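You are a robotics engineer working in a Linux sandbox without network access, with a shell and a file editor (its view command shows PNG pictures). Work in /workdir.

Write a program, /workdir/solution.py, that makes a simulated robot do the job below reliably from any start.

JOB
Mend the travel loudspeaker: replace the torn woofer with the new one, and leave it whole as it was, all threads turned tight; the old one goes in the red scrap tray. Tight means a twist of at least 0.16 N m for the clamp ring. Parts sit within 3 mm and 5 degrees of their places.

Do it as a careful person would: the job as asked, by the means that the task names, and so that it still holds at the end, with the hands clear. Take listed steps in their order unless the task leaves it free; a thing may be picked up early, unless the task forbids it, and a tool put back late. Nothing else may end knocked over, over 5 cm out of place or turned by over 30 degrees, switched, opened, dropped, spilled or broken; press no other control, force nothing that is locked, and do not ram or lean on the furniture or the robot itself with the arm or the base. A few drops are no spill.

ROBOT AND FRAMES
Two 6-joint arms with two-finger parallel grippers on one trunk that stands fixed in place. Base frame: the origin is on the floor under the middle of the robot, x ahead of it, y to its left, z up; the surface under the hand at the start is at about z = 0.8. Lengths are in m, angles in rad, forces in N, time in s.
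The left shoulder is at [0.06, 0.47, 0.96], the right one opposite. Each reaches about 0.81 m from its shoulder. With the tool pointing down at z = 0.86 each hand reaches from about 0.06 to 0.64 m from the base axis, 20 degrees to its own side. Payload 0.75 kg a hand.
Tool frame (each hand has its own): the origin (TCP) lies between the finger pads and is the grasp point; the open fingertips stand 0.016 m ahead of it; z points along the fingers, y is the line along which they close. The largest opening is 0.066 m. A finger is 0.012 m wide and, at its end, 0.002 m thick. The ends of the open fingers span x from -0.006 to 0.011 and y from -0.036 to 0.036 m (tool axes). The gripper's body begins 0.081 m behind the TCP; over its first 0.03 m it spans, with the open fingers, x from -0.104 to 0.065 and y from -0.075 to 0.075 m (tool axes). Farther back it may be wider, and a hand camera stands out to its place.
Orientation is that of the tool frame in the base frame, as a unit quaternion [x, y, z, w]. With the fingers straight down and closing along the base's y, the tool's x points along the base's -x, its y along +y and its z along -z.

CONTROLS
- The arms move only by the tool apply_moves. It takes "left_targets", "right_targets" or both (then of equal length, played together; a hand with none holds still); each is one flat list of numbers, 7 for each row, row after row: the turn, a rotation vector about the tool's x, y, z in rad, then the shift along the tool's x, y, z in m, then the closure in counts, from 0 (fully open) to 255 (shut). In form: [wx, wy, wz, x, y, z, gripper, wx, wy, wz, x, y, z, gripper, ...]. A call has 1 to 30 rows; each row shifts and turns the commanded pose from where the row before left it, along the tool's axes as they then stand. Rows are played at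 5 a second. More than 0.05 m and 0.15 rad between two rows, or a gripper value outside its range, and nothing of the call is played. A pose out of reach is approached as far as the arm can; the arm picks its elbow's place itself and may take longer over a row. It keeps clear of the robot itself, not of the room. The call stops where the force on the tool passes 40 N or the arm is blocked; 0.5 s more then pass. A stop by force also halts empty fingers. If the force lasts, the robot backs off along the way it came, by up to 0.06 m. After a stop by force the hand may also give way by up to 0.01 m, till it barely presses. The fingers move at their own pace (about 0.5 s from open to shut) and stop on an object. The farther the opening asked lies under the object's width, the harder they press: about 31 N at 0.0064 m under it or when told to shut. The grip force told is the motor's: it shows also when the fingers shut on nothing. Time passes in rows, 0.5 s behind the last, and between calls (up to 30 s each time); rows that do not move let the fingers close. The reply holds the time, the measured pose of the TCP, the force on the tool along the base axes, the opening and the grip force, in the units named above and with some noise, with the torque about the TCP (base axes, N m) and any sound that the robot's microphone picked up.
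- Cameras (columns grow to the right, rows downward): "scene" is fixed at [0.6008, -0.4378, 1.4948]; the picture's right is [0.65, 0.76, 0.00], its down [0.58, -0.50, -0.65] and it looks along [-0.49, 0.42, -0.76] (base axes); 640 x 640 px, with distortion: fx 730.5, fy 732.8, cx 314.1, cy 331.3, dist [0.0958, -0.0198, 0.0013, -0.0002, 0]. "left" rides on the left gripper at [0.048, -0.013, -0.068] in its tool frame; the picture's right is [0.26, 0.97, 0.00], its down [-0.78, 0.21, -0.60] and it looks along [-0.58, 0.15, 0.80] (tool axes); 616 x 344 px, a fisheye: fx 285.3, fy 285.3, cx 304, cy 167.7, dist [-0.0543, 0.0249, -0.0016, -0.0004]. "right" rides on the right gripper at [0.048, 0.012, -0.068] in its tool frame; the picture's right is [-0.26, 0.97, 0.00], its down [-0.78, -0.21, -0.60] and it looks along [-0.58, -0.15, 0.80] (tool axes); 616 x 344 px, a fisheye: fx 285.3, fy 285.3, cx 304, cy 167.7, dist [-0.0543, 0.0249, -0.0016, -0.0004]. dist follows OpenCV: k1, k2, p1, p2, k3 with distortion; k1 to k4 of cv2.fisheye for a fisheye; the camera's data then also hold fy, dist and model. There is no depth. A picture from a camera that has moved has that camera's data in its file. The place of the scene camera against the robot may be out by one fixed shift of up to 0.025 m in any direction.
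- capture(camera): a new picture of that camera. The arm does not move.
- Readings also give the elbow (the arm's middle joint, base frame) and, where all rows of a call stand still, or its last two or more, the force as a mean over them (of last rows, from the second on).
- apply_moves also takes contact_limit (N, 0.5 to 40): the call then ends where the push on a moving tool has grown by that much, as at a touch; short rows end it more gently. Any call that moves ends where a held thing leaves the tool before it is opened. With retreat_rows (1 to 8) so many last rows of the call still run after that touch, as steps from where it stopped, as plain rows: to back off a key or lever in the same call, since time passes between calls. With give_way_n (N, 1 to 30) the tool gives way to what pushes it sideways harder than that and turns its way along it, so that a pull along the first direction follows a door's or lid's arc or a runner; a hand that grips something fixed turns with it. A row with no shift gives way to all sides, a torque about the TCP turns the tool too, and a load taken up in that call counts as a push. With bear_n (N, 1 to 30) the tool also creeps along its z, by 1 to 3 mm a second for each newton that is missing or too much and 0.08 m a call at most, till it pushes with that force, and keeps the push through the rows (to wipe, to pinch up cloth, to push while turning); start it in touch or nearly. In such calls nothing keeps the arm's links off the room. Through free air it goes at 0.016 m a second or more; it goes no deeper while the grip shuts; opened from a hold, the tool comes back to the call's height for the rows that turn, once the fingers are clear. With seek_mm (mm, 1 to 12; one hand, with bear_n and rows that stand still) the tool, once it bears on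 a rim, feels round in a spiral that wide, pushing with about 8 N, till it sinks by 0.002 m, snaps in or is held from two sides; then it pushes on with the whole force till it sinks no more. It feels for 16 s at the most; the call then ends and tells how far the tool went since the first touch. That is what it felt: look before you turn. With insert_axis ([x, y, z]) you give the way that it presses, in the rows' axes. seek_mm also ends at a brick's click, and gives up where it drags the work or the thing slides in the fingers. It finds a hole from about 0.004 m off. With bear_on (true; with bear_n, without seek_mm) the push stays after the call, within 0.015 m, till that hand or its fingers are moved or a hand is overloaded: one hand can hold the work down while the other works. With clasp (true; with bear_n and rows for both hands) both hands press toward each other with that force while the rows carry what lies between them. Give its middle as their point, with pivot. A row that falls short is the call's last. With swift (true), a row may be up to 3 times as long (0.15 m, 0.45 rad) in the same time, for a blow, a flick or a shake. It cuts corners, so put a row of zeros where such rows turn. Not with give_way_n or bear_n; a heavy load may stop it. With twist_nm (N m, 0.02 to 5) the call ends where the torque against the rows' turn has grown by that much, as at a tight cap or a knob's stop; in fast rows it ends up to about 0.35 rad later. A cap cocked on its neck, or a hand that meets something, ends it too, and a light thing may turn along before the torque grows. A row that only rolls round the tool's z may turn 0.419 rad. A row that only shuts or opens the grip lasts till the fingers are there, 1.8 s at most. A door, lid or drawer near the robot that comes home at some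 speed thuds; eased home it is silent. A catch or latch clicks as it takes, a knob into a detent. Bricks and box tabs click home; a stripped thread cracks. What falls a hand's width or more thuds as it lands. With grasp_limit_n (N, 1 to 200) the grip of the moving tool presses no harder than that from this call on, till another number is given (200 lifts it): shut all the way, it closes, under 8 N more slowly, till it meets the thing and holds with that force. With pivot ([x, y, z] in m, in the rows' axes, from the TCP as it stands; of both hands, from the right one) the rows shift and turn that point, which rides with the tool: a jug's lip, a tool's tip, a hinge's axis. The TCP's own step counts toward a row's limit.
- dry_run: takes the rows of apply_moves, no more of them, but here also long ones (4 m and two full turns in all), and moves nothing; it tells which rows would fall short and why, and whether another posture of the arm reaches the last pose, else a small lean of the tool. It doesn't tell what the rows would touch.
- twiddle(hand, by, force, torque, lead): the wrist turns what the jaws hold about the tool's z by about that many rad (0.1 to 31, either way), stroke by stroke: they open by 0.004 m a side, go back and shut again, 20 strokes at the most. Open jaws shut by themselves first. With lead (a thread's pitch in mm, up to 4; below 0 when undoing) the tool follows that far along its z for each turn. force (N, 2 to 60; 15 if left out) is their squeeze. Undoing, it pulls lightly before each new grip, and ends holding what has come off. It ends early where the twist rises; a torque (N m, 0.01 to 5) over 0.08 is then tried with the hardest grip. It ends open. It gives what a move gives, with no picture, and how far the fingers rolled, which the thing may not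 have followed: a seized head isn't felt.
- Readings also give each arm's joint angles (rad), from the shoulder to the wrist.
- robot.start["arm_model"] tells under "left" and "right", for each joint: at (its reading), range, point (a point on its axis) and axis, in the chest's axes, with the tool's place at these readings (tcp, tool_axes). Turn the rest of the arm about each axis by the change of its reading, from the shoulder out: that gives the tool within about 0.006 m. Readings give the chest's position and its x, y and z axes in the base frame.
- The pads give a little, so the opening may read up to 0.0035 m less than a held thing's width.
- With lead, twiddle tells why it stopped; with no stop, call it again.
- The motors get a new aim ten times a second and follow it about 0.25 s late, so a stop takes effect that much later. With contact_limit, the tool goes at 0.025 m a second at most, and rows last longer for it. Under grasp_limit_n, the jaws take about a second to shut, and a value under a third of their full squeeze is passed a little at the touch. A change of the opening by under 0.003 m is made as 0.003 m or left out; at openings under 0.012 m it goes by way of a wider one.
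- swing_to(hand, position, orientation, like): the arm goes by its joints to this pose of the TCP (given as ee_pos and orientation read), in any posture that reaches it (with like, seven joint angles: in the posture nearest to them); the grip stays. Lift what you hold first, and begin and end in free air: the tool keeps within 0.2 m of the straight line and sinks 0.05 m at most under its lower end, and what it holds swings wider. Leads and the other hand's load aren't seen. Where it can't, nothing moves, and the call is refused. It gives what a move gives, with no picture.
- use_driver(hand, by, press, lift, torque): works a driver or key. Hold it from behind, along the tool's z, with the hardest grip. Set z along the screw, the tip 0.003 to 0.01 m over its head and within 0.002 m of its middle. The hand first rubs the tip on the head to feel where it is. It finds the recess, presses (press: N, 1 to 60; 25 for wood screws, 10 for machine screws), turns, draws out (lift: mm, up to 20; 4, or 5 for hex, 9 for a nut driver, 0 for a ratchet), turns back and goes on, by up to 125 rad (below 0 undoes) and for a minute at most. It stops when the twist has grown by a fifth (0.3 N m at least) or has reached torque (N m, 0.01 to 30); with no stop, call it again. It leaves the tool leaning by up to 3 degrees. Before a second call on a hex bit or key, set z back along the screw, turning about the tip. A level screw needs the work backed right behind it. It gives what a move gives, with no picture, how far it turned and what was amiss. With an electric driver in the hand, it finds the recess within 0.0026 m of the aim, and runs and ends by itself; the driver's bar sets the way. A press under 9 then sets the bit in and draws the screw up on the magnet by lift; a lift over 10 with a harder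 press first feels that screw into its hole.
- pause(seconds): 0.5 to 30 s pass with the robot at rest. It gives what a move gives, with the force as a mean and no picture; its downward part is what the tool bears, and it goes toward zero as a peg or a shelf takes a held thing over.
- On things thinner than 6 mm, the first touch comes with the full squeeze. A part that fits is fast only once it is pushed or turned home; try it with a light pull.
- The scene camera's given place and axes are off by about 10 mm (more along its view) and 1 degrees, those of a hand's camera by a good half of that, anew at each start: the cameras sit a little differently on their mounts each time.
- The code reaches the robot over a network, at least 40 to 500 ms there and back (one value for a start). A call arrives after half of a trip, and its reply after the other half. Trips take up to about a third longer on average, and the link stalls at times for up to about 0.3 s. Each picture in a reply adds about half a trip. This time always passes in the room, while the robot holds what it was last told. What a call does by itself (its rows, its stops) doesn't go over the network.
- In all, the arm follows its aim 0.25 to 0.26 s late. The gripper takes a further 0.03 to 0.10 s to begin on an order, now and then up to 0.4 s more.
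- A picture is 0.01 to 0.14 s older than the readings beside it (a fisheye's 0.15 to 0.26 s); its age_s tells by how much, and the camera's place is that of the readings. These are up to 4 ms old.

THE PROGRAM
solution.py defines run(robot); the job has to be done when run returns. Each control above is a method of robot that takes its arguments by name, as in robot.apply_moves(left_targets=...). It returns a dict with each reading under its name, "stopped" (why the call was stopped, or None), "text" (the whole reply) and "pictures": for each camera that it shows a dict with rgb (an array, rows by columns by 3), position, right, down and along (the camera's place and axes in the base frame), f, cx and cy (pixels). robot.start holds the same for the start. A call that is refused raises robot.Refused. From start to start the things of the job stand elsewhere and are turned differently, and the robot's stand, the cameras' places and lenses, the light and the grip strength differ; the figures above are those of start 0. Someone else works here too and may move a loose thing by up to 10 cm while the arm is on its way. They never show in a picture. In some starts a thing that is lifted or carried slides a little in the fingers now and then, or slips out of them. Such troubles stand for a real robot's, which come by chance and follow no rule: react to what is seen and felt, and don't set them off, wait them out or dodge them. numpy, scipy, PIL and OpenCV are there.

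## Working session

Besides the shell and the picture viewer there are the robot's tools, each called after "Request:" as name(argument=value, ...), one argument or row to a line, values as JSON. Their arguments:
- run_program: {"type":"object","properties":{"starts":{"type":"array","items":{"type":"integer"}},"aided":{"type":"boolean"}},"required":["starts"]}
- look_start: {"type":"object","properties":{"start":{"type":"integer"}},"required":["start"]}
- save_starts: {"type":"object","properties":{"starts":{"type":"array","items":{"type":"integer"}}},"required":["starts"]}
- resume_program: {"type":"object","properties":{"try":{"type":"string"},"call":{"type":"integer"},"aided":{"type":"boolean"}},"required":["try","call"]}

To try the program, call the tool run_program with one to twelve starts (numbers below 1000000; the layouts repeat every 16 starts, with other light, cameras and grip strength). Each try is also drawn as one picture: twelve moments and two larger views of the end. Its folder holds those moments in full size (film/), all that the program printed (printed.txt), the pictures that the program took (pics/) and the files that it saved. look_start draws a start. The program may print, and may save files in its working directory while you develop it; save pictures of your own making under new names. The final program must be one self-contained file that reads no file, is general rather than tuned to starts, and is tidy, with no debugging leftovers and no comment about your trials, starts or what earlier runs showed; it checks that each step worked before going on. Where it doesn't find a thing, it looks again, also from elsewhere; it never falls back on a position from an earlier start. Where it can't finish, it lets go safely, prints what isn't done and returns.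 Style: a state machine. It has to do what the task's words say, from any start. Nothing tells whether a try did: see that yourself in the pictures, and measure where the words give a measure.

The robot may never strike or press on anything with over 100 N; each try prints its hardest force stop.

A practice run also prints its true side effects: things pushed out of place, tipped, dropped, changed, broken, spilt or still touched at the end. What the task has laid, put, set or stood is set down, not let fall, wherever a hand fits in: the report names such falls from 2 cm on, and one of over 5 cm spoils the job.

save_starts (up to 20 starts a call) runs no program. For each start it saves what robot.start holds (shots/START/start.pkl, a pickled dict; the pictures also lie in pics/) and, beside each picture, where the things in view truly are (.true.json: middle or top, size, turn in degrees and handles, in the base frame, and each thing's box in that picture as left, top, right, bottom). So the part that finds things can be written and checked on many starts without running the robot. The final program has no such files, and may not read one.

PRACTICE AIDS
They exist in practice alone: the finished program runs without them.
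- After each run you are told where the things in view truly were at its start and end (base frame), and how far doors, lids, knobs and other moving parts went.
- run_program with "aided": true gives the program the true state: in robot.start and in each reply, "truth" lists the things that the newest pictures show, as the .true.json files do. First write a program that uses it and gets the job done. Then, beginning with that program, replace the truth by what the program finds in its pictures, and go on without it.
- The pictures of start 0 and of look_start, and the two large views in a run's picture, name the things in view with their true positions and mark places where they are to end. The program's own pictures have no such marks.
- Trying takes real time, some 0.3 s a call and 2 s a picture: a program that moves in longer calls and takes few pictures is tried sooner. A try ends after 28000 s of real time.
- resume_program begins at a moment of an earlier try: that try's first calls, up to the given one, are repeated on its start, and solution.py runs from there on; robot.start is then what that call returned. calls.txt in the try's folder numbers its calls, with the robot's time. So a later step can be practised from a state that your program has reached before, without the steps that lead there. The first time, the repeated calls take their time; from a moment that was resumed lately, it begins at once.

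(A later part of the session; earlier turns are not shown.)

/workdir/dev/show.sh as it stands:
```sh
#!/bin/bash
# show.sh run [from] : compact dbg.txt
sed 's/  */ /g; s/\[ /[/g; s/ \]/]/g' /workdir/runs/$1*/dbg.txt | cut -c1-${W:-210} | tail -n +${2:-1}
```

```bash
cd /workdir; cat dev/exp_common.py dev/ring_common.py dev/cycles.py dev/e8.py dev/e10.py dev/e11.py dev/e12.py dev/e14.py dev/e23.py; cat dev/lab.py
```

```text
PAD = np.array([0.003, 0.0, 0.007])
def survey(c):
    c.case = find_case(View(c.robot.start['pictures']['scene'])).frame
    c.case = flat_pose(*c.case[:2, 3], TABLE, yaw_of(c.case))
    for arm in c.arms:
        views = []; used = []; pics = [c.robot.start['pictures'][arm.name]]
        for d in (0.22, 0.19, 0.17):
            c.go_and_look(arm, apply(c.case, CASE_MIDDLE + Z * 0.04), d, used); used.append(arm.q.copy())
            pics.append(arm.picture())
            if len(used) == 1:
                arm.mount = find_mount(pics, arm.stated_mount, arm.opening); D('mount', gap(arm.mount, arm.stated_mount) * _U)
            v = View(pics[-1], arm.tool() @ arm.mount)
            r = c.sight_case(arm, v, True, reach=0.045 if len(used) == 1 else 0.015)
            if r is None: D('not seen')
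def at(point, axes, local): return pose(point - axes @ local, axes)
def plan_pull(c, puller):
    holder = puller.other; top = apply(c.case, Z * 0.054); spot = apply(c.case, [0.046, 0.002, CASE_TOP]); A = []; B = []
    for heading, lean in grid(np.radians(np.arange(0, 360, 15)), np.radians([-60, -45, -30, -15, 0, 15, 30, 45, 60])):
        axes = hand_axes(heading, lean)
        q = puller.joints_for(at(top, axes, PAD))
        if abs(lean) < 0.8 and posture_ok(q) and posture_ok(puller.joints_for(at(top + Z * 0.04, axes, PAD))):
            A.append((axes, arm_balls(puller, q, WIDEST), lean ** 2 + 0.1 * abs(q[3]), heading, lean))
        q = holder.joints_for(at(spot, axes, TIP))
        if posture_ok(q) and posture_ok(holder.joints_for(at(spot + Z * 0.04, axes, TIP))):
            b = arm_balls(holder, q, 0.0)
            if (b[:, 2] - b[:, 3]).min() > TABLE + 0.03 and block_gap(b[:-4], c.case, [-.035, -.031, 0], [.097, .031, .042]) > 0.002:
                B.append((axes, b, 0.5 * lean ** 2 + 0.1 * abs(q[3]), heading, lean))
    G = np.array([ball_gap(a[1], np.array([b[1] for b in B])) for a in A])
    cost = np.array([a[2] for a in A])[:, None] + np.array([b[2] for b in B]) + 60 * np.clip(0.022 - G, 0, None)
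    i, j = np.unravel_index(cost.argmin(), cost.shape); D('plan', np.degrees(A[i][3:]), np.degrees(B[j][3:]), G[i, j] * 1e3, len(A), len(B))
    return A[i][0], B[j][0]
def st(arm, tag=''):
    D(tag, arm.name, arm.tool()[:3, 3] * 1e3, 'lag', (arm.q - arm.aim - arm.sag(arm.q)) * 1e3, 'F', arm.force, 'T', (arm.torque*100), 'w', round(arm.opening * 1e3, 1))
J6 = np.eye(6)[5]
def level(f): return flat_pose(*f[:3, 3], yaw_of(f))
def ring_seen(c, P, guess):
    v = P.look()
    s = see_part(v, RING, guess, 0.01, 0.002, 2)
    if 0: D('ring', (inverse(P.tool()) @ s.frame)[:3, 3] * 1e3, round(np.degrees(tilt_of(s.frame)), 1), round(s.share, 2), 'z', round(s.frame[2, 3] * 1e3, 1))
    return (s.frame if s else guess), v
def roll(P, centre, angle, step=0.13, **o):
    T, q, aims = P.tool(), P.q, []
    for a in np.linspace(0, angle, int(abs(angle) / step) + 2)[1:]:
        q = P.joints_for(pose(centre) @ flat_pose(0, 0, 0, -a) @ pose(-centre) @ T, q); aims.append(P.aim + q - P.q)
    return P.play(aims, rest=1, **o)
def regrip(c, P, R, q5, press):
    P.play([P.q - P.sag(P.q)], rest=1); P.set_opening(WIDEST); P.play([P.aim + J6 * (q5 - P.q[5])], rest=1)
    R, v = ring_seen(c, P, R); c.case_may_have_moved(0.01); c.case[:2, 3] = R[:2, 3]; S = c.sight_case(P, v, reach=0.015); R, v = ring_seen(c, P, level(R))
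    axes = hand_axes(yaw_of(P.tool() @ pose(axes=about_y(np.pi))), 0)
    P.settle(at(R[:3, 3] - Z * 0.012, axes, Z * 0.016))
    P.set_opening(0.0); pass
    P.play([P.q - P.sag(P.q) + P.load_aim(-Z * press)], rest=1)
    return ring_seen(c, P, level(R))[0]
def refind(c, P):
    P.look(); t = _NOW['truth']['clamp ring']['centre']
    if abs(t[2] - 0.856) > 0.003: return None
    g = pose([t[0] - 0.001, t[1] - 0.004, 0.864])
    if np.linalg.norm(gap(g, P.tool())[:2]) > 0.012:
        P.set_opening(WIDEST); P.relax(); P.move(shifted(P.tool(), Z * 0.03)); P.move(at(g[:3, 3] + Z * 0.015, c.axes, Z * 0.016), rest=1)
    t = _NOW['truth']['travel loudspeaker']; c.case = flat_pose(*g[:2, 3], TABLE, np.radians(t['yaw'] - 1.3))
    return level(ring_seen(c, P, g)[0])

def rel(): 
    T = _NOW['truth']; return round(np.degrees(wrap(np.radians(T['clamp ring']['yaw'] - T['travel loudspeaker']['yaw']))))
def seat(c, P, axis, held, mode, off, h):
    axes = hand_axes(yaw_of(P.tool() @ pose(axes=about_y(np.pi))), 0)
    P.settle(at(axis + Z * 0.012, axes, held), 0.001, 0.002); R, v = ring_seen(c, P, pose(axis + Z * 0.012)); held = (inverse(P.tool()) @ R)[:3, 3]
    P.settle(at(axis + Z * h + axes[:, 0] * off, axes, held), 0.0005, 0.0006); R, v = ring_seen(c, P, pose(axis + Z * h)); D('A', mode, 'rel', rel(), (R[:3, 3] - axis) * 1e3, TR())
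    if mode == 'drop': P.set_opening(0.056)
    else:
        for f in (4, 8): r = P.play([P.q - P.sag(P.q) + P.load_aim(-Z * f)], rest=1)
    R = refind(c, P); D('B', TR()); return R
def line(P):
    T = _NOW['truth']; L = T['travel loudspeaker']; r = T['clamp ring']; w = T['new woofer']
    return f"rel{rel()} ring {r['centre'][0]*1e3:.0f} {r['centre'][1]*1e3:.0f} {r['centre'][2]*1e3:.0f} t{r['tilt']} case {L['centre'][0]*1e3:.0f} {L['centre'][1]*1e3:.0f} {L['yaw']:.0f} w {w['centre'][2]*1e3:.0f} {w['yaw']-L['yaw']:.0f}"
def run(robot):
    c = LOAD(robot); P = c.left; held, axes, S = c.held[:3, 3], c.axes, c.S
    axis = apply(S, Z * 0.0635) + np.array([0.0012, -0.0006, 0])
    for mode, off, h, want in CYCLES:
        P.look(); P.play([P.aim + J6 * wrap(np.radians(rel() - want))], rest=1)
        axes = hand_axes(yaw_of(P.tool() @ pose(axes=about_y(np.pi))), 0); off = axes @ [*off, 0] * 1e-3
        P.settle(at(axis + Z * 0.012, axes, held), 0.001, 0.002); R, v = ring_seen(c, P, pose(axis + Z * 0.012)); held = (inverse(P.tool()) @ R)[:3, 3]
        P.settle(at(axis + Z * h + off, axes, held), 0.0005, 0.0008); R, v = ring_seen(c, P, pose(axis + Z * h)); out = [f'{mode} {((R[:3, 3] - axis) @ axes * 1e3).round(1).tolist()} ' + line(P)]
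        if mode == 'drop': P.set_opening(WIDEST)
        else:
            if mode < 100: P.play([P.aim], rest=3, grasp_limit_n=mode); P.look(); out.append('weak ' + line(P))
            P.move(at(axis - Z * 0.001 + off, axes, held), step=0.002, rest=1); P.look(); out.append('down ' + line(P))
            P.set_opening(WIDEST, grasp_limit_n=200)
        R = refind(c, P); out.append('open ' + line(P))
        if R is None: D(*out); break
        R = regrip(c, P, R, -1.0, 8); axis = R[:3, 3]; out.append('press ' + line(P))
        r = roll(P, axis, 1.0, step=0.1, twist_nm=0.1); P.look(); out.append(f"cw {P.torque[2]} {r['stopped'] and 'STOP'} " + line(P))
        if r['stopped']: P.relax()
        r = roll(P, axis, -1.3, step=0.1, twist_nm=0.1)
        if r['stopped']: P.relax()
        R, v = ring_seen(c, P, level(R)); axis = R[:3, 3]; T = P.tool(); held = (inverse(T) @ R)[:3, 3]; out.append(f"ccw {P.torque[2]} {r['stopped'] and 'STOP'} " + line(P))
        P.move(shifted(T, Z * 0.012), step=0.002, rest=1); P.move(shifted(T, Z * 0.04), rest=1); R, v = ring_seen(c, P, pose(apply(P.tool(), held))); held = (inverse(P.tool()) @ R)[:3, 3]; out.append('up ' + line(P))
        S = c.sight_case(P, v, screens=[(R, 0.027, -0.017, 0.001)])
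        if S is not None: axis[:2] = apply(S, Z * 0.045)[:2]
        last = None; short = []
        for o in out:
            i = o.index(' case'); short.append(o if o[i:] != last else o[:o.index(' rel')]); last = o[i:]
        D(' | '.join(short))
def run(robot):
    c = Cell(robot); c.left.relax(); c.right.relax(); survey(c); P, H = c.left, c.right
    a, b = plan_pull(c, P)
    c.travel(H, H.joints_for(at(apply(c.case, [0.041, 0.002, 0.09]), b, TIP)))
    S = c.sight_case(H, H.look(), True)
    H.set_opening(0.0)
    H.settle(at(apply(S, [0.041, 0.002, CASE_TOP + 0.008]), b, TIP), 0.001, 0.002); st(H)
    H.move(at(apply(S, [0.041, 0.002, CASE_TOP - 0.001]), b, TIP)); st(H)
    H.play([H.aim + H.load_aim(-Z * 16)], rest=2); st(H, 'press')
    c.travel(P, P.joints_for(at(apply(c.case, Z * 0.09), a, PAD)), make_room=False)
    S = c.sight_case(P, P.look(), True)
    P.move(at(apply(S, Z * 0.072), a, PAD), rest=1)
    S = c.sight_case(P, P.look(), True)
    P.settle(at(apply(S, Z * 0.054), a, PAD)); P.look()
    P.set_opening(0.0); st(P, 'shut'); P.look(); T0 = P.tool(); CK(c, 'gripped')
    for i in range(1, 14):
        P.follow([P.joints_for(shifted(T0, Z * 0.003 * i), P.q)], rest=1); st(P, 'pull'); D(H.force); P.look(); D(TR())
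        if P.tool()[2, 3] > T0[2, 3] + 0.022: break
    P.move(shifted(T0, Z * 0.04)); P.look()
    c.rise(H); c.park(H)
    spot = np.array([0.45, 0.04, TABLE + 0.012])
    P.move(at(spot + Z * 0.085, a, PAD)); P.move(at(spot + Z * 0.01, a, PAD), rest=1); P.look(); D(TR())
    P.move(at(spot - Z * 0.008, a, PAD), step=0.004, contact_limit=4); st(P, 'down'); P.look(); D(TR())
    P.set_opening(WIDEST); c.rise(P); P.relax(); P.look(); D(TR())
    for hd in (-1.0, 0.5):
        for h in (0.11, 0.075):
            c.travel(P, P.joints_for(at(apply(c.case, Z * h), hand_axes(hd, 0), TIP)))
            c.sight_case(P, P.look())
    D(TR()); CK(c, 'open')
J6 = np.eye(6)[5]
def run(robot):
    c = LOAD(robot); P = c.left
    q = P.joints_for(at(apply(c.case, Z * 0.07), hand_axes(-1.0, 0), Z * 0.016)); q[5] = 2.85
    axes = hand_axes(yaw_of(P.tool(q) @ pose(axes=about_y(np.pi))), 0)
    c.travel(P, q); tip = 0.0455
    for stroke in range(5):
        S = c.sight_case(P, P.look()); D(TR())
        if S is None: S = c.case
        S = flat_pose(*S[:3, 3], yaw_of(S))
        P.settle(at(apply(S, Z * tip), axes, Z * 0.016 + X * 0.001))
        P.set_opening(0.0); st(P, 'shut')
        P.play([P.q - P.sag(P.q) + P.load_aim(-Z * (13 if stroke == 0 else 9))], rest=1); st(P, 'press')
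        n = 3 if stroke < 3 else 6
        for i in range(n):
            P.play([P.aim - J6 * 5.7 / n], rest=1); st(P, 'roll')
            if stroke >= 3: P.look(); D(TR())
        P.play([P.q - P.sag(P.q)], rest=1); st(P); CK(c, 'turned')
        if stroke == 4: break
        P.set_opening(WIDEST)
        P.play([P.aim + J6 * 5.7]); tip = min(tip + 0.0014, 0.05)
    P.move(shifted(P.tool(), Z * 0.004), rest=2); st(P, 'lift'); P.look(); D(TR())
    P.move(shifted(P.tool(), Z * 0.02), rest=2); st(P, 'lift'); P.look(); D(TR()); CK(c, 'lifted')
def run(robot):
    c = LOAD(robot); P = c.left; tr = P.trim
    def trim(rows, miss):
        s = tr(rows, miss); D('   miss', miss, 'step', s * 1e3, 'lag', (P.q - P.aim - P.sag(P.q)) * 1e3); return s
    P.trim = trim
    T = P.tool(); axes = T[:3, :3]; tip = Z * 0.016
    spot = np.array([0.46, 0.125, TABLE])
    P.move(at(spot + Z * 0.07, axes, tip)); P.move(at(spot + Z * 0.012, axes, tip), rest=1); P.look(); D(TR())
    P.move(at(spot - Z * 0.006, axes, tip), step=0.004, contact_limit=4); st(P, 'down'); P.look(); D(TR())
    P.set_opening(WIDEST); c.rise(P); P.relax(); P.look(); D(TR())
    for hd, lean, h in ((1.0, 0.6, 0.07), (-1.0, 0, 0.08)):
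        c.travel(P, P.joints_for(at(apply(c.case, Z * h), hand_axes(hd + (lean > 0) * 1.2, -lean), TIP)))
        S = c.sight_case(P, P.look())
    axes = hand_axes(-1.0, 0); pad = np.array([0.003, 0, 0.016])
    P.settle(at(apply(S, Z * 0.064), axes, pad)); S = c.sight_case(P, P.look())
    P.settle(at(apply(S, Z * 0.0505), axes, pad)); P.look()
    P.set_opening(0.0); st(P, 'shut'); P.look(); D(TR()); T0 = P.tool()
    for dz in (0.005, 0.015, 0.04):
        P.move(shifted(T0, Z * dz), step=0.005, rest=1); st(P, 'up'); P.look(); D(TR())
    robot.capture(camera='scene')
    spot = np.array([0.34, 0.14, TABLE + 0.004])
    P.move(at(spot + Z * 0.085, axes, pad)); P.look(); P.move(at(spot + Z * 0.03, axes, pad), rest=1); P.look(); D(TR())
    P.move(at(spot + Z * 0.01, axes, pad), step=0.004, contact_limit=4); st(P, 'down'); P.look(); D(TR())
    P.set_opening(0.052); c.rise(P); P.set_opening(WIDEST); P.relax(); P.look(); D(TR())
    for hd, lean, h in ((1.0, 0.6, 0.06), (-1.0, 0, 0.06), (1.5, 0, 0.06)):
        c.travel(P, P.joints_for(at(apply(c.case, Z * h), hand_axes(hd + (lean > 0) * 1.2, -lean), TIP)))
        S = c.sight_case(P, P.look())
    c.rise(P)
    for hd, lean, h in ((1.0, 0.6, 0.05), (-1.0, 0, 0.05)):
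        c.travel(P, P.joints_for(at(np.array([0.248, 0.019, TABLE + h]), hand_axes(hd + (lean > 0) * 1.2, -lean), TIP))); P.look()
    del P.trim; CK(c, 'empty')
J6 = np.eye(6)[5]
def level(f): return flat_pose(*f[:3, 3], yaw_of(f))
def pick(c, P, part, guess, axes, pad):
    c.travel(P, P.joints_for(at(guess + Z * 0.03, axes, pad)))
    s = see_part(P.look(), part, pose(guess), 0.03, 0.002, 2); D('see', s.frame[:3, 3] * 1e3, s.share)
    P.move(at(s.frame[:3, 3] + Z * 0.008, axes, pad), rest=1)
    s = see_part(P.look(), part, s.frame, 0.01, 0.002, 2); D('see', s.frame[:3, 3] * 1e3, s.share)
    P.settle(at(s.frame[:3, 3] - Z * part.grip, axes, pad), 0.001)
    P.set_opening(0.0); st(P, 'shut'); held = inverse(P.tool()) @ s.frame; D('held', held[:3, 3] * 1e3)
    P.move(shifted(P.tool(), Z * 0.08), rest=1)
    s = see_part(P.look(), part, P.tool() @ held, 0.006, 0.002, 3); held = inverse(P.tool()) @ s.frame; D('held', held[:3, 3] * 1e3, np.degrees(tilt_of(s.frame)), s.share)
    return held
def run(robot):
    c = LOAD(robot); P = c.left
    axes = hand_axes(-1.0, 0); pad = np.array([0.003, 0, 0.016])
    held = pick(c, P, NEW, np.array([0.248, 0.015, 0.825]), axes, pad)
    c.travel(P, P.joints_for(at(apply(c.case, Z * 0.085), axes, held[:3, 3])), 0.02)
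    for h in (0.077,):
        v = P.look(); S = c.sight_case(P, v, screens=[(P.tool() @ held, 0.022, -0.026, 0.001)]); D(TR())
        s = see_part(v, NEW, P.tool() @ held, 0.006, 0.002, 3); held = inverse(P.tool()) @ s.frame; D('held', held[:3, 3] * 1e3, np.degrees(tilt_of(s.frame)), s.share)
        P.settle(at(apply(S, Z * h), axes, held[:3, 3]), 0.001)
    S = c.sight_case(P, P.look(), screens=[(P.tool() @ held, 0.022, -0.026, 0.001)]); S = level(S)
    P.settle(at(apply(S, Z * 0.0585), axes, held[:3, 3])); st(P); P.look(); D(TR())
    P.move(at(apply(S, Z * 0.053), axes, held[:3, 3]), step=0.003, rest=1); st(P, 'down'); P.look(); D(TR())
    P.play([P.q - P.sag(P.q)], rest=1); P.set_opening(WIDEST); st(P, 'open'); v = P.look(); D(TR())
    S = c.sight_case(P, v); s = see_part(v, NEW, S @ pose(Z * NEW.seat), 0.006, 0.002, 3); D('in case', gap(s.frame, S) * _U)
    c.rise(P); v = P.look(); S = c.sight_case(P, v); s = see_part(v, NEW, S @ pose(Z * NEW.seat), 0.006, 0.002, 3); D('in case', gap(s.frame, S) * _U)
    q = P.joints_for(at(apply(c.case, Z * 0.07), hand_axes(-1.0, 0), Z * 0.016)); q[5] = -2.7
    axes = hand_axes(yaw_of(P.tool(q) @ pose(axes=about_y(np.pi))), 0)
    q = P.joints_for(at(np.array([0.463, 0.125, 0.9]), axes, pad), q); D('q', q)
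    pad = np.array([0.001, 0, 0.016])
    if joint_room(q) < 0.05:
        q[5] = -2.7; axes2 = hand_axes(yaw_of(P.tool(q) @ pose(axes=about_y(np.pi))), 0)
    else: axes2 = axes
    c.travel(P, q)
    held = pick(c, P, RING, np.array([0.463, 0.125, 0.816]), axes2, pad)
    c.travel(P, P.joints_for(at(apply(c.case, Z * 0.082), axes, held[:3, 3]), P.q), 0.005)
    v = P.look(); S = c.sight_case(P, v, screens=[(P.tool() @ held, 0.027, -0.017, 0.001)]); D(TR())
    s = see_part(v, RING, P.tool() @ held, 0.006, 0.002, 3); held = inverse(P.tool()) @ s.frame; D('held', held[:3, 3] * 1e3, np.degrees(tilt_of(s.frame)), s.share)
    P.settle(at(apply(level(S), Z * 0.0755), axes, held[:3, 3])); P.look(); D(TR())
    c.held, c.axes, c.S = held, axes, level(S); CK(c, 'ring_over')
J6 = np.eye(6)[5]
def level(f): return flat_pose(*f[:3, 3], yaw_of(f))
def ring_seen(c, P, guess):
    v = P.look(); D(TR())
    s = see_part(v, RING, guess, 0.01, 0.002, 2)
    D('ring', (inverse(P.tool()) @ s.frame)[:3, 3] * 1e3, round(np.degrees(tilt_of(s.frame)), 1), round(s.share, 2), 'z', round(s.frame[2, 3] * 1e3, 1)); return s.frame, v
def roll(P, centre, angle, step=0.13, **o):
    T, q, aims = P.tool(), P.q, []
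    for a in np.linspace(0, angle, int(abs(angle) / step) + 2)[1:]:
        q = P.joints_for(pose(centre) @ flat_pose(0, 0, 0, -a) @ pose(-centre) @ T, q); aims.append(P.aim + q - P.q)
    return P.play(aims, rest=1, **o)
def regrip(c, P, R, q5, press):
    P.play([P.q - P.sag(P.q)], rest=1); P.set_opening(WIDEST); P.play([P.aim + J6 * (q5 - P.q[5])], rest=1)
    R, v = ring_seen(c, P, R); c.case_may_have_moved(0.01); c.case[:2, 3] = R[:2, 3]; S = c.sight_case(P, v, reach=0.015); R, v = ring_seen(c, P, level(R))
    axes = hand_axes(yaw_of(P.tool() @ pose(axes=about_y(np.pi))), 0)
    P.settle(at(R[:3, 3] - Z * 0.012, axes, Z * 0.016))
    P.set_opening(0.0); st(P, 'shut')
    P.play([P.q - P.sag(P.q) + P.load_aim(-Z * press)], rest=1); st(P, 'press')
    return ring_seen(c, P, level(R))[0]
def run(robot):
    c = LOAD(robot); P = c.left; held, axes, S = c.held, c.axes, c.S
    P.settle(at(apply(S, Z * 0.067), axes, held[:3, 3])); st(P); R, v = ring_seen(c, P, P.tool() @ held)
    for f in (4, 6, 8, 10):
        P.play([P.q - P.sag(P.q) + P.load_aim(-Z * f)], rest=1); st(P, 'press'); R, v = ring_seen(c, P, P.tool() @ held)
    for stroke in range(6):
        R = regrip(c, P, R, -2.85, 9)
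        for i in range(3):
            r = roll(P, R[:3, 3], 1.9, twist_nm=0.12); st(P, 'roll'); D(round(P.q[5], 2))
            if r['stopped']: break
        R, v = ring_seen(c, P, level(R))
        if r['stopped']: break
    c.R = R; CK(c, 'snug')
    P.relax(); R = regrip(c, P, R, -1.0, 12)
    for i in range(14):
        P.play([P.aim + J6 * 0.04], rest=2); st(P, 'creep'); P.look(); D(TR())
        if abs(P.torque[2]) > 0.3: break
    c.R = R; CK(c, 'tight')
def line(P):
    T = _NOW['truth']; L = T['travel loudspeaker']; r = T['clamp ring']; w = T['new woofer']
    return f"ring {r['centre'][0]*1e3:.0f} {r['centre'][1]*1e3:.0f} {r['centre'][2]*1e3:.0f} t{r['tilt']} case {L['centre'][0]*1e3:.0f} {L['centre'][1]*1e3:.0f} {L['yaw']:.0f} w {w['centre'][0]*1e3:.0f} {w['centre'][1]*1e3:.0f} {w['centre'][2]*1e3:.0f} {w['yaw']-L['yaw']:.0f}"
def run(robot):
    c = LOAD(robot); P = c.left; held, axes, S = c.held[:3, 3], c.axes, c.S
    axis = apply(S, Z * 0.0635) + np.array([0.0012, -0.0006, 0])
    P.settle(at(axis + Z * 0.007, axes, held), 0.0005, 0.001)
    for dx, dy in [(0, 0), (1, 0), (1.7, 0), (2.4, 0), (3, 0), (4, 0), (2, 0), (0, 0), (-1, 0), (-2, 0), (-3, 0), (-4, 0), (0, 0), (0, 1.5), (0, 3), (0, 4), (0, 0), (0, -2), (0, -4), (0, 0)]:
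        P.settle(at(axis + np.array([dx, dy, 5.5]) * 1e-3, axes, held), 0.0005, 0.0012, 3); P.look(); D(((apply(P.tool(), held) - axis) * 1e3).round(1), line(P))
# dev helpers for offline work: exec(open('dev/lab.py').read())
import pickle,glob,time,sys,json,os
for _f in sorted(glob.glob('/workdir/dev/src/*.py')): exec(compile(open(_f).read(),_f,'exec'))
sys.path.insert(0,'/workdir/dev')
from mont import mont
np.set_printoptions(precision=2,suppress=True,linewidth=200)
U=np.array([1e3,1e3,1e3,57.3,57.3,57.3])
def shot(s):
    st=pickle.load(open(f'/workdir/shots/{s}/start.pkl','rb'));d={}
    for c in ['scene','left','right']:
        for t in json.load(open(f'/workdir/shots/{s}/pics/000_{c}.true.json'))['things']: d.setdefault(t['name'],t)
    return st,d
def true_case(d):
    t=d['travel loudspeaker'];return flat_pose(*t['centre'][:2],.8,np.radians(t['yaw']))@pose(-CASE_MIDDLE)
def bgr(v): return np.ascontiguousarray(v.rgb[...,::-1].astype(np.uint8))
def load_run(name):
    """views of a run: list of dict(view, arm, tool, opening, truth, file)"""
    d=glob.glob(f'/workdir/runs/{name}*')[0]
    LOG,V=pickle.load(open(d+'/log.pkl','rb'))
    caps=[(k['camera'],r['pictures'][k['camera']]) for m,k,r in LOG if m=='capture']
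    files=sorted(glob.glob(d+'/pics/*.png'),key=lambda f:(int(os.path.basename(f).split('_')[0]),f))[-len(caps):]
    out=[]
    for pic,name,frame,tool,opening,truth in V:
        p=dict(caps[pic-1][1]);p['rgb']=cv2.imread(files[pic-1])[...,::-1]
        out.append(dict(view=View(p,frame),arm=name,tool=tool,opening=opening,truth=truth,file=os.path.basename(files[pic-1])[:-4],pic=pic))
    return out
def rectify(v,frame,half=0.032,res=0.0001,img=None):
    a=span(half,res);g=grid(a,a);P=apply(frame,np.c_[g[:,1],-g[:,0],0*g[:,0]]);px=v.pixels(P).reshape(len(a),len(a),2).astype(np.float32)
    return cv2.remap(bgr(v) if img is None else img,px[...,0],px[...,1],cv2.INTER_CUBIC)
```

```bash
cd /workdir
cat shots/12/pics/*scene*.true.json | python3 -m json.tool | head -150; ls runs/026_start12 runs/014_start12
```

```text
{
    "time_s": 0.0,
    "things": [
        {
            "name": "travel loudspeaker",
            "centre": [
                0.349,
                -0.016,
                0.824
            ],
            "size": [
                0.132,
                0.062,
                0.048
            ],
            "yaw": -83.0,
            "tilt": 0,
            "foot_top_z": [
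                0.8,
                0.848
            ],
            "box": [
                164,
                454,
                336,
                604
            ]
        },
        {
            "name": "new woofer",
            "centre": [
                0.248,
                0.019,
                0.812
            ],
            "size": [
                0.04,
                0.04,
                0.025
            ],
            "yaw": 157.0,
            "tilt": 0,
            "foot_top_z": [
                0.8,
                0.825
            ],
            "box": [
                226,
                399,
                270,
                445
            ]
        },
        {
            "name": "clamp ring",
            "centre": [
                0.345,
                0.015,
                0.851
            ],
            "size": [
                0.051,
                0.05,
                0.016
            ],
            "yaw": -83.0,
            "tilt": 0,
            "foot_top_z": [
                0.843,
                0.859
            ],
            "box": [
                256,
                459,
                312,
                510
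            ]
        },
        {
            "name": "round grille",
            "centre": [
                0.345,
                0.015,
                0.852
            ],
            "size": [
                0.058,
                0.058,
                0.021
            ],
            "yaw": -83.0,
            "tilt": 0,
            "foot_top_z": [
                0.842,
                0.863
            ],
            "box": [
                248,
                452,
                320,
                528
            ]
        },
        {
            "name": "torn woofer",
            "centre": [
                0.345,
                0.015,
                0.843
            ],
            "size": [
                0.04,
                0.04,
                0.025
            ],
            "yaw": -83.0,
            "tilt": 0,
            "foot_top_z": [
                0.831,
                0.856
            ],
            "box": [
                265,
                469,
                306,
                504
            ]
        },
        {
            "name": "red scrap tray",
            "top": [
                0.34,
                0.14,
                0.804
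            ],
            "size": [
                0.094,
                0.094
            ],
            "yaw": -87.0
        },
        {
            "name": "scrap tray",
            "centre": [
                0.34,
                0.14,
                0.812
            ],
            "size": [
                0.1,
runs/014_start12:
calls.txt
ck_0301_ring_over.pkl
dbg.txt
film
film.png
log.pkl
pics
printed.txt
solution.py

runs/026_start12:
calls.txt
dbg.txt
film
film.png
log.pkl
pics
printed.txt
solution.py
```

```bash
cd /workdir; cat dev/rb.sh; dev/rb.sh 026 | cut -c1-200; for r in 015 016 018; do echo == $r; dev/rb.sh $r | cut -c1-230 | head -24; done
```

```text
#!/bin/bash
W=${W:-300} /workdir/dev/show.sh $1 $2 | sed 's/| grille[^|]*//; s/| torn[^|]*//; s/ rest .*//; s/loudspeaker/L/; s/ p[0-9]* t[0-9]*//' | grep -v "learn\|settle"
[310] [-0.6 1.1 7.] ring 344 18 863 t1 case 352 -11 -76 w 344 18 843 232
[314] [0.3 1. 5.1] ring 345 18 861 t1 case 352 -11 -76 w 344 18 843 232
[319] [1.6 0.1 6.5] ring 346 17 862 t1 case 352 -11 -76 w 344 18 843 232
[324] [1. 1.9 4.1] ring 345 21 862 t1 case 355 -10 -70 w 344 19 843 239
[329] [3.2 0.1 6.9] ring 347 19 864 t1 case 355 -10 -70 w 344 19 843 239
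[334] [2.8 1.5 4.8] ring 347 21 862 t1 case 355 -10 -70 w 345 20 844 238
[339] [1.5 0.1 5.4] ring 346 19 863 t1 case 355 -10 -70 w 345 20 843 238
[344] [-0.3 0.5 5.4] ring 344 19 863 t1 case 355 -10 -70 w 345 20 843 238
[348] [-1.5 0.9 4.7] ring 343 20 862 t1 case 355 -10 -70 w 344 20 843 239
[353] [-1.4 -0.1 7.7] ring 343 18 865 t1 case 355 -10 -70 w 343 20 843 240
[357] [-3.2 1.2 4.6] ring 341 20 862 t1 case 355 -10 -70 w 343 20 844 240
[362] [-4.7 0.9 7.3] ring 339 20 867 t11 case 342 7 -93 w 344 39 843 208
[367] [-0.1 1.4 5.2] ring 344 21 866 t11 case 342 7 -93 w 344 39 843 208
[372] [-0.5 2.4 5.6] ring 343 22 866 t11 case 342 7 -93 w 344 39 843 208
[377] [-0.7 3.6 6.5] ring 343 23 867 t11 case 342 7 -93 w 344 39 843 208
[381] [-0.7 4.9 4.6] ring 343 24 865 t11 case 342 7 -93 w 344 39 843 208
[386] [-0.8 1. 4.8] ring 343 21 865 t10 case 342 7 -93 w 344 39 843 208
[391] [0.4 -1.5 4.8] ring 344 18 865 t10 case 342 7 -93 w 344 39 843 208
[396] [-0.1 -3.5 7.4] ring 344 16 868 t10 case 342 7 -93 w 344 39 843 208
[401] [-0.1 0.7 4.6] ring 344 20 865 t11 case 342 7 -93 w 344 39 843 208
== 015
[308] left [341.7 16. 870.] lag [0.3 -1. 0.7 -2.6 4.2 2.3] F [0.8 -0.8 -0.6] T [6. 7. 0.] w 49.5
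[309] L [352 -11 824] y-76 t0 | ring [343 19 859] y100 t1 | new [344 18 843] y156 t0
[309] held [2.6 -0.1 2.9] 0.9 0.94 in case [-0.4 0.5 67.]
[310] down left [340.4 15.6 864.1] lag [-0.6 -19.6 8.9 -0.7 -8.2 -3.5] F [-0.6 3.3 -0.5] T [-16. 6. 4.] w 49.1
[311] L [349 -13 824] y-76 t0 | ring [342 17 856] y94 t0 | new [342 18 844] y115 t0
[311] held [3.3 -0.1 1.5] 0.6 0.73 in case [-1.5 -0.3 62.5]
[312] press left [340.7 15.7 864.1] lag [0.1 -35.5 -15.8 -0.6 3.2 1.8] F [1.8 0. 13.3] T [-7. 40. -2.] w 49.1
[313] L [349 -13 824] y-76 t0 | ring [342 17 856] y94 t0 | new [342 18 844] y115 t0
[313] held [3.3 0. 1.5] 0.5 0.71 in case [-1.5 -0.2 62.4]
[314] roll left [345.2 16.1 863.5] lag [5.5 -36.3 -12.2 5.4 -11.7 -9.2] F [6.7 -5.2 9.6] T [0. 8. 7.] w 49.1
[314] -0.86
[315] roll left [341.5 15.5 862.5] lag [1.7 -34.6 -12. -2.1 -5.1 -1.9] F [2.4 -3.1 12.2] T [0. 28. 3.] w 49.1
[315] 1.0
[316] roll left [340.7 20.5 861.6] lag [3. -35.1 -7.4 4.4 11.7 -8.7] F [-2.9 6.4 17.] T [-4. 1. 6.] w 49.1
[316] 2.84
[317] L [356 -5 824] y-67 t0 | ring [344 23 854] y137 t0 | new [344 24 843] y125 t0
[321] ring in case [0.2 5.4 61.6 0.8 0.4 -0.] 0.97
[324] shut left [342.3 15.6 862.7] lag [1.7 -1.3 6.4 1.9 -1.8 -0.1] F [0.4 -1.7 0.7] T [-7. -2. 0.] w 48.9
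[325] press left [342.5 15.9 862.4] lag [0.3 -38.7 6. 0.8 -14.9 -1.4] F [2.3 -2. 11.7] T [-6. 13. -3.] w 48.9
[326] >> apply_moves ['stopped in row 14 (left hand): the torque grew by the amount asked; the commanded pose is now the measured one']
[326] roll left [340.1 18.9 857.9] lag [0. -24.6 -7. 0. 0. 0.] F [1.5 -2.7 2.7] T [14. -4. -15.] w 48.9
[326] -1.16
[327] L [360 -4 824] y-69 t0 | ring [349 25 854] y33 t0 | new [349 25 844] y178 t0
== 016
[306] left [342. 15.8 869.4] lag [0.2 0.9 -1.3 -1.2 -5.1 0.2] F [1.4 -1.5 -0.7] T [-4. -3. 2.] w 49.5
[307] L [352 -11 824] y-76 t0 | ring [343 19 859] y100 t1 | new [344 18 843] y156 t0
[307] ring [2.6 -0.1 2.9] 0.5 0.92 z 866.4
[308] >> apply_moves ['stopped in row 2 (left hand): the force on the tool passed its limit at 40 N (the readings are from after the stop); the commanded pose is now the measured one']
[308] press left [342.2 16.5 869.2] lag [0. -24.7 -7. 0. 0. 0.] F [-1.2 0.8 0.3] T [-6. -6. 0.] w 49.7
[309] L [369 -42 824] y-85 t0 | ring [193 -230 536] y-180 t114 | new [395 -136 817] y-128 t167
[309] Traceback (most recent call last):
 File "solution.py", line 1146, in run
 try: _run(_Proxy(robot))
 ~~~~^^^^^^^^^^^^^^^
 File "solution.py", line 1078, in run
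 P.play([P.q - P.sag(P.q) + P.load_aim(-Z * f)], rest=1); st(P, 'press'); R, v = ring_seen(c, P, P.tool() @ held)
 ~~~~~~~~~^^^^^^^^^^^^^^^^^^^^^^^
 File "solution.py", line 1060, in ring_seen
 D('ring', (inverse(P.tool()) @ s.frame)[:3, 3] * 1e3, round(np.degrees(tilt_of(s.frame)), 1), round(s.share, 2), 'z', round(s.frame[2, 3] * 1e3, 1)); return s.frame, v
 ^^^^^^^
AttributeError: 'NoneType' object has no attribute 'frame'

== 018
[311] A L [352 -11 824] y-76 t0 | ring [343 19 859] y100 t1 | new [344 18 843] y156 t0
[313] B L [373 -67 824] y-74 t0 | ring [365 -37 856] y104 t0 | new [364 -37 843] y133 t0
[328] 0 drop 0 0.003 L [373 -67 824] y-74 t0 | ring [365 -37 856] y104 t0 | new [364 -37 843] y133 t0 z 866.6
[333] A [0. 0. 3. 0. 0. 0.] L [373 -67 824] y-74 t0 | ring [365 -37 856] y104 t0 | new [364 -37 843] y133 t0
[335] B L [373 -67 824] y-74 t0 | ring [365 -37 856] y104 t0 | new [364 -37 843] y133 t0
[351] 0 drop 0 0.005 L [373 -67 824] y-74 t0 | ring [365 -37 856] y104 t0 | new [364 -37 843] y133 t0 z 866.6
[359] A [0. 0. 5. 0. 0. 0.] L [373 -67 824] y-74 t0 | ring [365 -37 856] y104 t0 | new [364 -37 843] y133 t0
[361] B L [373 -67 824] y-74 t0 | ring [365 -37 856] y104 t0 | new [364 -37 843] y133 t0
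[373] 0 drop 0.0015 0.003 L [373 -67 824] y-74 t0 | ring [365 -37 856] y104 t0 | new [364 -37 843] y133 t0 z 866.6
[378] A [0. 0. 3. 0. 0. 0.] L [373 -67 824] y-74 t0 | ring [365 -37 856] y104 t0 | new [364 -37 843] y133 t0
[380] B L [373 -67 824] y-74 t0 | ring [365 -37 856] y104 t0 | new [364 -37 843] y133 t0
[399] 0 hold 0 0.003 L [373 -67 824] y-74 t0 | ring [365 -37 856] y104 t0 | new [364 -37 843] y133 t0 z 866.6
[405] A [0. 0. 3. 0. 0. 0.] L [373 -67 824] y-74 t0 | ring [365 -37 856] y104 t0 | new [364 -37 843] y133 t0
[408] B L [373 -67 824] y-74 t0 | ring [365 -37 856] y104 t0 | new [364 -37 843] y133 t0
[420] 0 hold 0 0.003 L [373 -69 824] y-75 t0 | ring [365 -39 856] y103 t0 | new [365 -39 843] y133 t0 z 866.6
[424] A [0. 0. 3. 0. 0. 0.] L [373 -69 824] y-75 t0 | ring [365 -39 856] y103 t0 | new [365 -39 843] y133 t0
[427] B L [373 -69 824] y-75 t0 | ring [365 -39 856] y103 t0 | new [365 -39 843] y133 t0
[443] 0 hold 0 0.003 L [373 -69 824] y-75 t0 | ring [365 -39 856] y103 t0 | new [365 -39 843] y133 t0 z 866.6
[448] A [0. 0. 3. 0. 0. 0.] L [373 -69 824] y-75 t0 | ring [365 -39 856] y103 t0 | new [365 -39 843] y133 t0
[451] B L [373 -69 824] y-75 t0 | ring [365 -39 856] y103 t0 | new [365 -39 843] y133 t0
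[468] 0 hold 0.001 0.003 L [373 -69 824] y-75 t0 | ring [365 -39 856] y103 t0 | new [365 -39 843] y133 t0 z 866.6
[472] A [0. 0. 3. 0. 0. 0.] L [373 -69 824] y-75 t0 | ring [365 -39 856] y103 t0 | new [365 -39 843] y133 t0
[475] B L [373 -69 824] y-75 t0 | ring [365 -39 856] y103 t0 | new [365 -39 843] y133 t0
[487] 0 hold 0.001 0.003 L [373 -69 824] y-75 t0 | ring [365 -39 856] y103 t0 | new [365 -39 843] y133 t0 z 866.6
```

```bash
cd /workdir; for r in 019 020 021 022 023; do echo == $r; dev/rb.sh $r | cut -c1-420 | grep -v Traceback | head -22; done; cat dev/e20.py dev/e19.py | head -40
```

```text
== 019
[306] A L [352 -11 824] y-76 t0 | ring [343 17 859] y100 t1 | new [344 18 843] y156 t0
[306] cone (array([-0.8, -0. , 10.2, -0.4, 0.6, 79.3]), np.float64(0.625))
[309] B L [353 -10 824] y-77 t0 | ring [346 20 856] y96 t0 | new [346 20 843] y152 t0
[325] 0 drop 0 0.003 L [353 -10 824] y-77 t0 | ring [346 20 856] y136 t0 | new [346 20 843] y151 t0 z 863.1
[332] A [0.3 1.4 6.2 1.2 6.5 -4.4] L [352 -8 824] y-77 t0 | ring [346 22 862] y149 t7 | new [344 22 843] y150 t0
[335] B L [352 -8 824] y-76 t0 | ring [345 22 856] y150 t0 | new [345 23 843] y150 t0
[347] 0 drop 0 0.003 L [368 3 824] y-41 t0 | ring [345 24 856] y-172 t0 | new [345 24 843] y-174 t0 z 863.0
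[351] A [-0.7 1.3 3.2 -0. 0.1 0.] L [368 6 824] y-40 t0 | ring [344 25 859] y-172 t0 | new [344 26 843] y-173 t0
[354] B L [368 6 824] y-40 t0 | ring [344 26 856] y-172 t0 | new [344 26 843] y-173 t0
[365] 0 drop 0 0.005 L [368 6 824] y-40 t0 | ring [344 25 856] y-133 t0 | new [344 26 843] y-173 t0 z 863.1
[371] A [-0.3 1. 5. -0.4 -0.2 -0.7] L [367 6 824] y-40 t0 | ring [344 27 860] y-132 t0 | new [344 26 843] y-173 t0
[374] B L [367 6 824] y-40 t0 | ring [344 26 856] y-133 t0 | new [344 26 843] y-173 t0
[385] 0 drop 0.0015 0.003 L [374 24 824] y-3 t0 | ring [343 25 856] y-95 t0 | new [343 25 843] y-135 t0 z 863.2
[394] A [0. 0. 3. 0. 0. 0.] L [375 26 824] y-3 t0 | ring [344 26 862] y-93 t2 | new [344 28 843] y-129 t0
[397] B L [375 26 824] y-3 t0 | ring [344 28 856] y-93 t0 | new [344 28 843] y-129 t0
[414] 0 hold 0 0.003 L [375 27 824] y-3 t0 | ring [344 28 856] y-55 t0 | new [344 28 843] y-129 t0 z 863.5
[420] A [-0.2 0.6 3.2 0. 0. -0.] L [375 27 824] y-3 t0 | ring [344 29 859] y-55 t0 | new [344 28 843] y-129 t0
[424] B L [375 29 824] y-2 t0 | ring [343 30 856] y-57 t1 | new [344 29 843] y-128 t0
[437] 0 hold 0 0.003 L [374 29 824] y-2 t0 | ring [343 30 856] y-18 t1 | new [343 30 843] y-129 t0 z 863.6
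[448] A [-1.1 -0.2 3. -1.9 -0. -2.5] L [373 31 824] y-2 t0 | ring [342 29 859] y-13 t2 | new [342 31 843] y-129 t0
[452] B L [373 28 824] y-5 t0 | ring [342 31 857] y-3 t3 | new [342 31 843] y-132 t0
[467] 0 hold 0 0.003 L [366 45 824] y32 t0 | ring [340 28 856] y35 t0 | new [340 29 843] y-95 t0 z 863.4
== 020
[315] A drop rel 61 [0. 0. 3.] L [352 -11 824] y-76 t0 | ring [343 18 860] y-15 t0 | new [344 18 843] y156 t0
[318] B L [351 -11 824] y-76 t0 | ring [344 19 856] y-16 t0 | new [344 18 843] y156 t0
[328] cw 0.08 None
[329] ccw -0.01 None
[330] 0 rel 84 L [355 -13 824] y-70 t0 | ring [344 16 856] y14 t0 | new [345 16 843] y-164 t0
[333] up L [355 -13 824] y-70 t0 | ring [344 17 892] y14 t1 | new [345 16 843] y-164 t0
[333] case-axis [-0.2 -0.4]
[339] A drop rel 20 [-0.8 -0.4 3.3] L [355 -13 824] y-70 t0 | ring [344 16 859] y-50 t1 | new [345 16 843] y-164 t0
[342] B L [355 -13 824] y-70 t0 | ring [345 16 856] y-50 t0 | new [345 16 843] y-164 t0
[358] cw 0.1 None
[359] ccw -0.04 None
[360] 0 rel 47 L [357 -18 824] y-71 t0 | ring [346 11 856] y-24 t0 | new [346 10 843] y-133 t0
[363] up L [357 -18 824] y-71 t0 | ring [345 11 890] y-24 t0 | new [346 10 843] y-133 t0
[363] case-axis [-0.5 -0.]
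[380] A drop rel 0 [-2. -1.1 3.7] L [356 -19 824] y-71 t0 | ring [345 9 859] y-71 t3 | new [346 11 843] y-135 t0
[383] B L [355 -19 824] y-72 t0 | ring [346 11 856] y-71 t0 | new [346 10 844] y-135 t0
[398] cw 0.03 None
[399] ccw -0.03 None
[400] 0 rel 22 L [355 -19 824] y-71 t0 | ring [345 11 856] y-49 t0 | new [345 11 843] y-135 t0
[403] up L [355 -19 824] y-71 t0 | ring [343 11 890] y-49 t0 | new [345 11 843] y-135 t0
[403] case-axis [0.1 -0.1]
[411] A drop rel 99 [-0.1 0.7 2.4] L [355 -19 824] y-71 t0 | ring [344 10 858] y28 t1 | new [345 10 843] y-135 t0
== 021
[307] A drop rel 99 [-0.7 -0.3 1.5] L [349 -13 825] y-78 t1 | ring [343 18 857] y21 t1 | new [343 17 847] y136 t2
[310] B L [347 -15 824] y-75 t0 | ring [339 15 856] y21 t0 | new [339 14 843] y-137 t0
[322] rel 101 z 863.1 hand 867.7 Tz -0.04 case 347 -16 -74.0 woofer -62 t0 w 49.1
[324] rel 78 z 863.3 hand 867.7 Tz 0.08 case 347 -16 -74.0 woofer -63 t0 w 49.1
[326] rel 55 z 863.2 hand 867.6 Tz 0.08 case 347 -16 -74.0 woofer -63 t0 w 49.1
[328] rel 32 z 862.8 hand 867.4 Tz 0.06 case 347 -16 -74.0 woofer -63 t0 w 49.1
[330] rel 10 z 862.4 hand 867.1 Tz 0.04 case 347 -16 -74.0 woofer -63 t0 w 49.1
[332] rel -13 z 862.1 hand 867.1 Tz 0.06 case 347 -16 -74.0 woofer -63 t0 w 49.1
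[334] rel -36 z 862.1 hand 866.8 Tz 0.03 case 347 -16 -74.0 woofer -63 t0 w 49.1
[336] rel -58 z 861.7 hand 866.8 Tz 0.02 case 347 -16 -75.0 woofer -62 t0 w 49.1
[338] rel -81 z 861.8 hand 867.0 Tz 0.05 case 347 -16 -75.0 woofer -62 t0 w 49.1
[340] rel -104 z 861.7 hand 866.5 Tz 0.04 case 347 -16 -75.0 woofer -62 t0 w 49.1
[342] rel -127 z 862.2 hand 866.5 Tz 0.06 case 347 -16 -75.0 woofer -62 t0 w 49.1
[344] rel -150 z 861.9 hand 866.3 Tz 0.01 case 347 -16 -75.0 woofer -62 t0 w 49.1
[346] rel -173 z 861.8 hand 866.3 Tz 0.06 case 347 -16 -75.0 woofer -62 t0 w 49.1
[348] rel 164 z 861.4 hand 866.2 Tz 0.06 case 347 -16 -75.0 woofer -62 t0 w 49.1
[350] rel 141 z 861.1 hand 866.1 Tz 0.05 case 347 -16 -75.0 woofer -62 t0 w 49.1
[360] rel 141 z 861.7 hand 865.6 Tz -0.01 case 348 -17 -74.0 woofer -63 t0 w 50.1
[362] rel 118 z 861.9 hand 865.4 Tz 0.05 case 348 -17 -74.0 woofer -63 t0 w 50.1
[364] rel 95 z 861.7 hand 865.1 Tz 0.03 case 348 -17 -74.0 woofer -63 t0 w 50.1
[366] rel 73 z 861.5 hand 865.2 Tz 0.05 case 348 -17 -74.0 woofer -63 t0 w 50.1
[368] rel 50 z 861.0 hand 865.0 Tz 0.05 case 348 -17 -74.0 woofer -63 t0 w 50.1
== 022
[320] >> apply_moves ['stopped in row 1 (left hand): the held thing left the tool; the commanded pose is now the measured one']
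[329] drop [-1. 0. -7.] rel176 ring 344 18 863 t1 case 352 -11 -76 w 843 232 | open | press rel-158 ring 357 106 825 t35 case 350 13 -102 w 843 -66 | cw 0.0 None | ccw 0.01 None rel-158 ring 357 106 825 t35 case 350 13 -102 w 843 -75 | up
[345] drop [-0. 0. -6.5] rel-158 ring 357 106 825 t35 case 350 13 -102 w 843 -75 open rel-158 ring 357 106 825 t35 case 350 13 -102 w 843 -75
== 023
[341] 200 [-1.9, -1.6, -7.7] rel0 ring 344 16 863 t0 case 352 -11 -76 w 843 232 | down | open | press rel0 ring 344 19 856 t0 case 351 -11 -76 w 843 232 | cw 0.02 None | ccw -0.02 None rel18 ring 344 19 856 t0 case 351 -11 -77 w 843 232 | up
[350] >> apply_moves ['stopped in row 6 (left hand): the force on the tool passed its limit at 40 N (the readings are from after the stop); the commanded pose is now the measured one']
[353] 200 [0.0, -0.2, -5.3] rel0 ring 344 19 861 t1 case 351 -11 -77 w 843 232 down rel50 ring 375 16 853 t7 case 375 -15 -85 w 843 192 open rel50 ring 374 17 853 t7 case 375 -15 -85 w 843 192
CYCLES = [(200, (-1.2, 0.5), 0.0065, 0), (200, (0, 0), 0.0065, 0), (200, (0, 1.2), 0.0065, 0), ('drop', (0, 0), 0.0065, 0), ('drop', (-1, 0.5), 0.0065, 0), (200, (1, 0), 0.0065, 0), (200, (0, 0), 0.0065, 90), (200, (0, 0), 0.0065, 90), (200, (0, 0), 0.0065, -90)]
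def line(P):
    T = _NOW['truth']; L = T['travel loudspeaker']; r = T['clamp ring']; w = T['new woofer']
    return f"rel{rel()} ring {r['centre'][0]*1e3:.0f} {r['centre'][1]*1e3:.0f} {r['centre'][2]*1e3:.0f} t{r['tilt']} case {L['centre'][0]*1e3:.0f} {L['centre'][1]*1e3:.0f} {L['yaw']:.0f} w {w['centre'][2]*1e3:.0f} {w['yaw']-L['yaw']:.0f}"
def run(robot):
    c = LOAD(robot); P = c.left; held, axes, S = c.held[:3, 3], c.axes, c.S
    axis = apply(S, Z * 0.0635) + np.array([0.0012, -0.0006, 0])
    for mode, off, h in CYCLES:
        axes = hand_axes(yaw_of(P.tool() @ pose(axes=about_y(np.pi))), 0); off = axes @ [*off, 0] * 1e-3
        P.settle(at(axis + Z * 0.012, axes, held), 0.001, 0.002); R, v = ring_seen(c, P, pose(axis + Z * 0.012)); held = (inverse(P.tool()) @ R)[:3, 3]
        P.settle(at(axis + Z * h + off, axes, held), 0.0005, 0.0008); R, v = ring_seen(c, P, pose(axis + Z * h)); out = [f'{mode} {(R[:3, 3] - axis) @ axes * 1e3} ' + line(P)]
        if mode == 'drop': P.set_opening(WIDEST)
        else:
            P.play([P.aim], rest=3, grasp_limit_n=mode); P.look(); out.append('weak ' + line(P))
            P.move(at(axis - Z * 0.001 + off, axes, held), step=0.002, rest=1); P.look(); out.append('down ' + line(P))
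            P.set_opening(WIDEST, grasp_limit_n=200)
        R = refind(c, P); out.append('open ' + line(P))
        if R is None: D(*out); break
        R = regrip(c, P, R, np.random.uniform(-2, 1), 8); axis = R[:3, 3]; out.append('press ' + line(P))
        r = roll(P, axis, 1.0, step=0.1, twist_nm=0.1); P.look(); out.append(f"cw {P.torque[2]} {r['stopped'] and 'STOP'} " + line(P))
        if r['stopped']: P.relax()
        r = roll(P, axis, -1.3, step=0.1, twist_nm=0.1)
        if r['stopped']: P.relax()
        R, v = ring_seen(c, P, level(R)); axis = R[:3, 3]; T = P.tool(); held = (inverse(T) @ R)[:3, 3]; out.append(f"ccw {P.torque[2]} {r['stopped'] and 'STOP'} " + line(P))
        P.move(shifted(T, Z * 0.012), step=0.002, rest=1); P.move(shifted(T, Z * 0.04), rest=1); R, v = ring_seen(c, P, pose(apply(P.tool(), held))); held = (inverse(P.tool()) @ R)[:3, 3]; out.append('up ' + line(P))
        S = c.sight_case(P, v, screens=[(R, 0.027, -0.017, 0.001)])
        if S is not None: axis[:2] = apply(S, Z * 0.045)[:2]
        last = None; short = []
        for o in out:
            i = o.index(' case'); short.append(o if o[i:] != last else o[:o.index(' rel')]); last = o[i:]
        D(' | '.join(short))
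CYCLES = [('drop', (0, 0), 0.0065), ('drop', (-1.2, 0.5), 0.0065), ('drop', (0, 1.2), 0.0065), ('drop', (1.2, 0), 0.0065), (2, (0, 0), 0.0065), (2, (-1.2, 0.5), 0.0065), (2, (0, 1.2), 0.0065), (2, (1.2, 0), 0.0065)]
```

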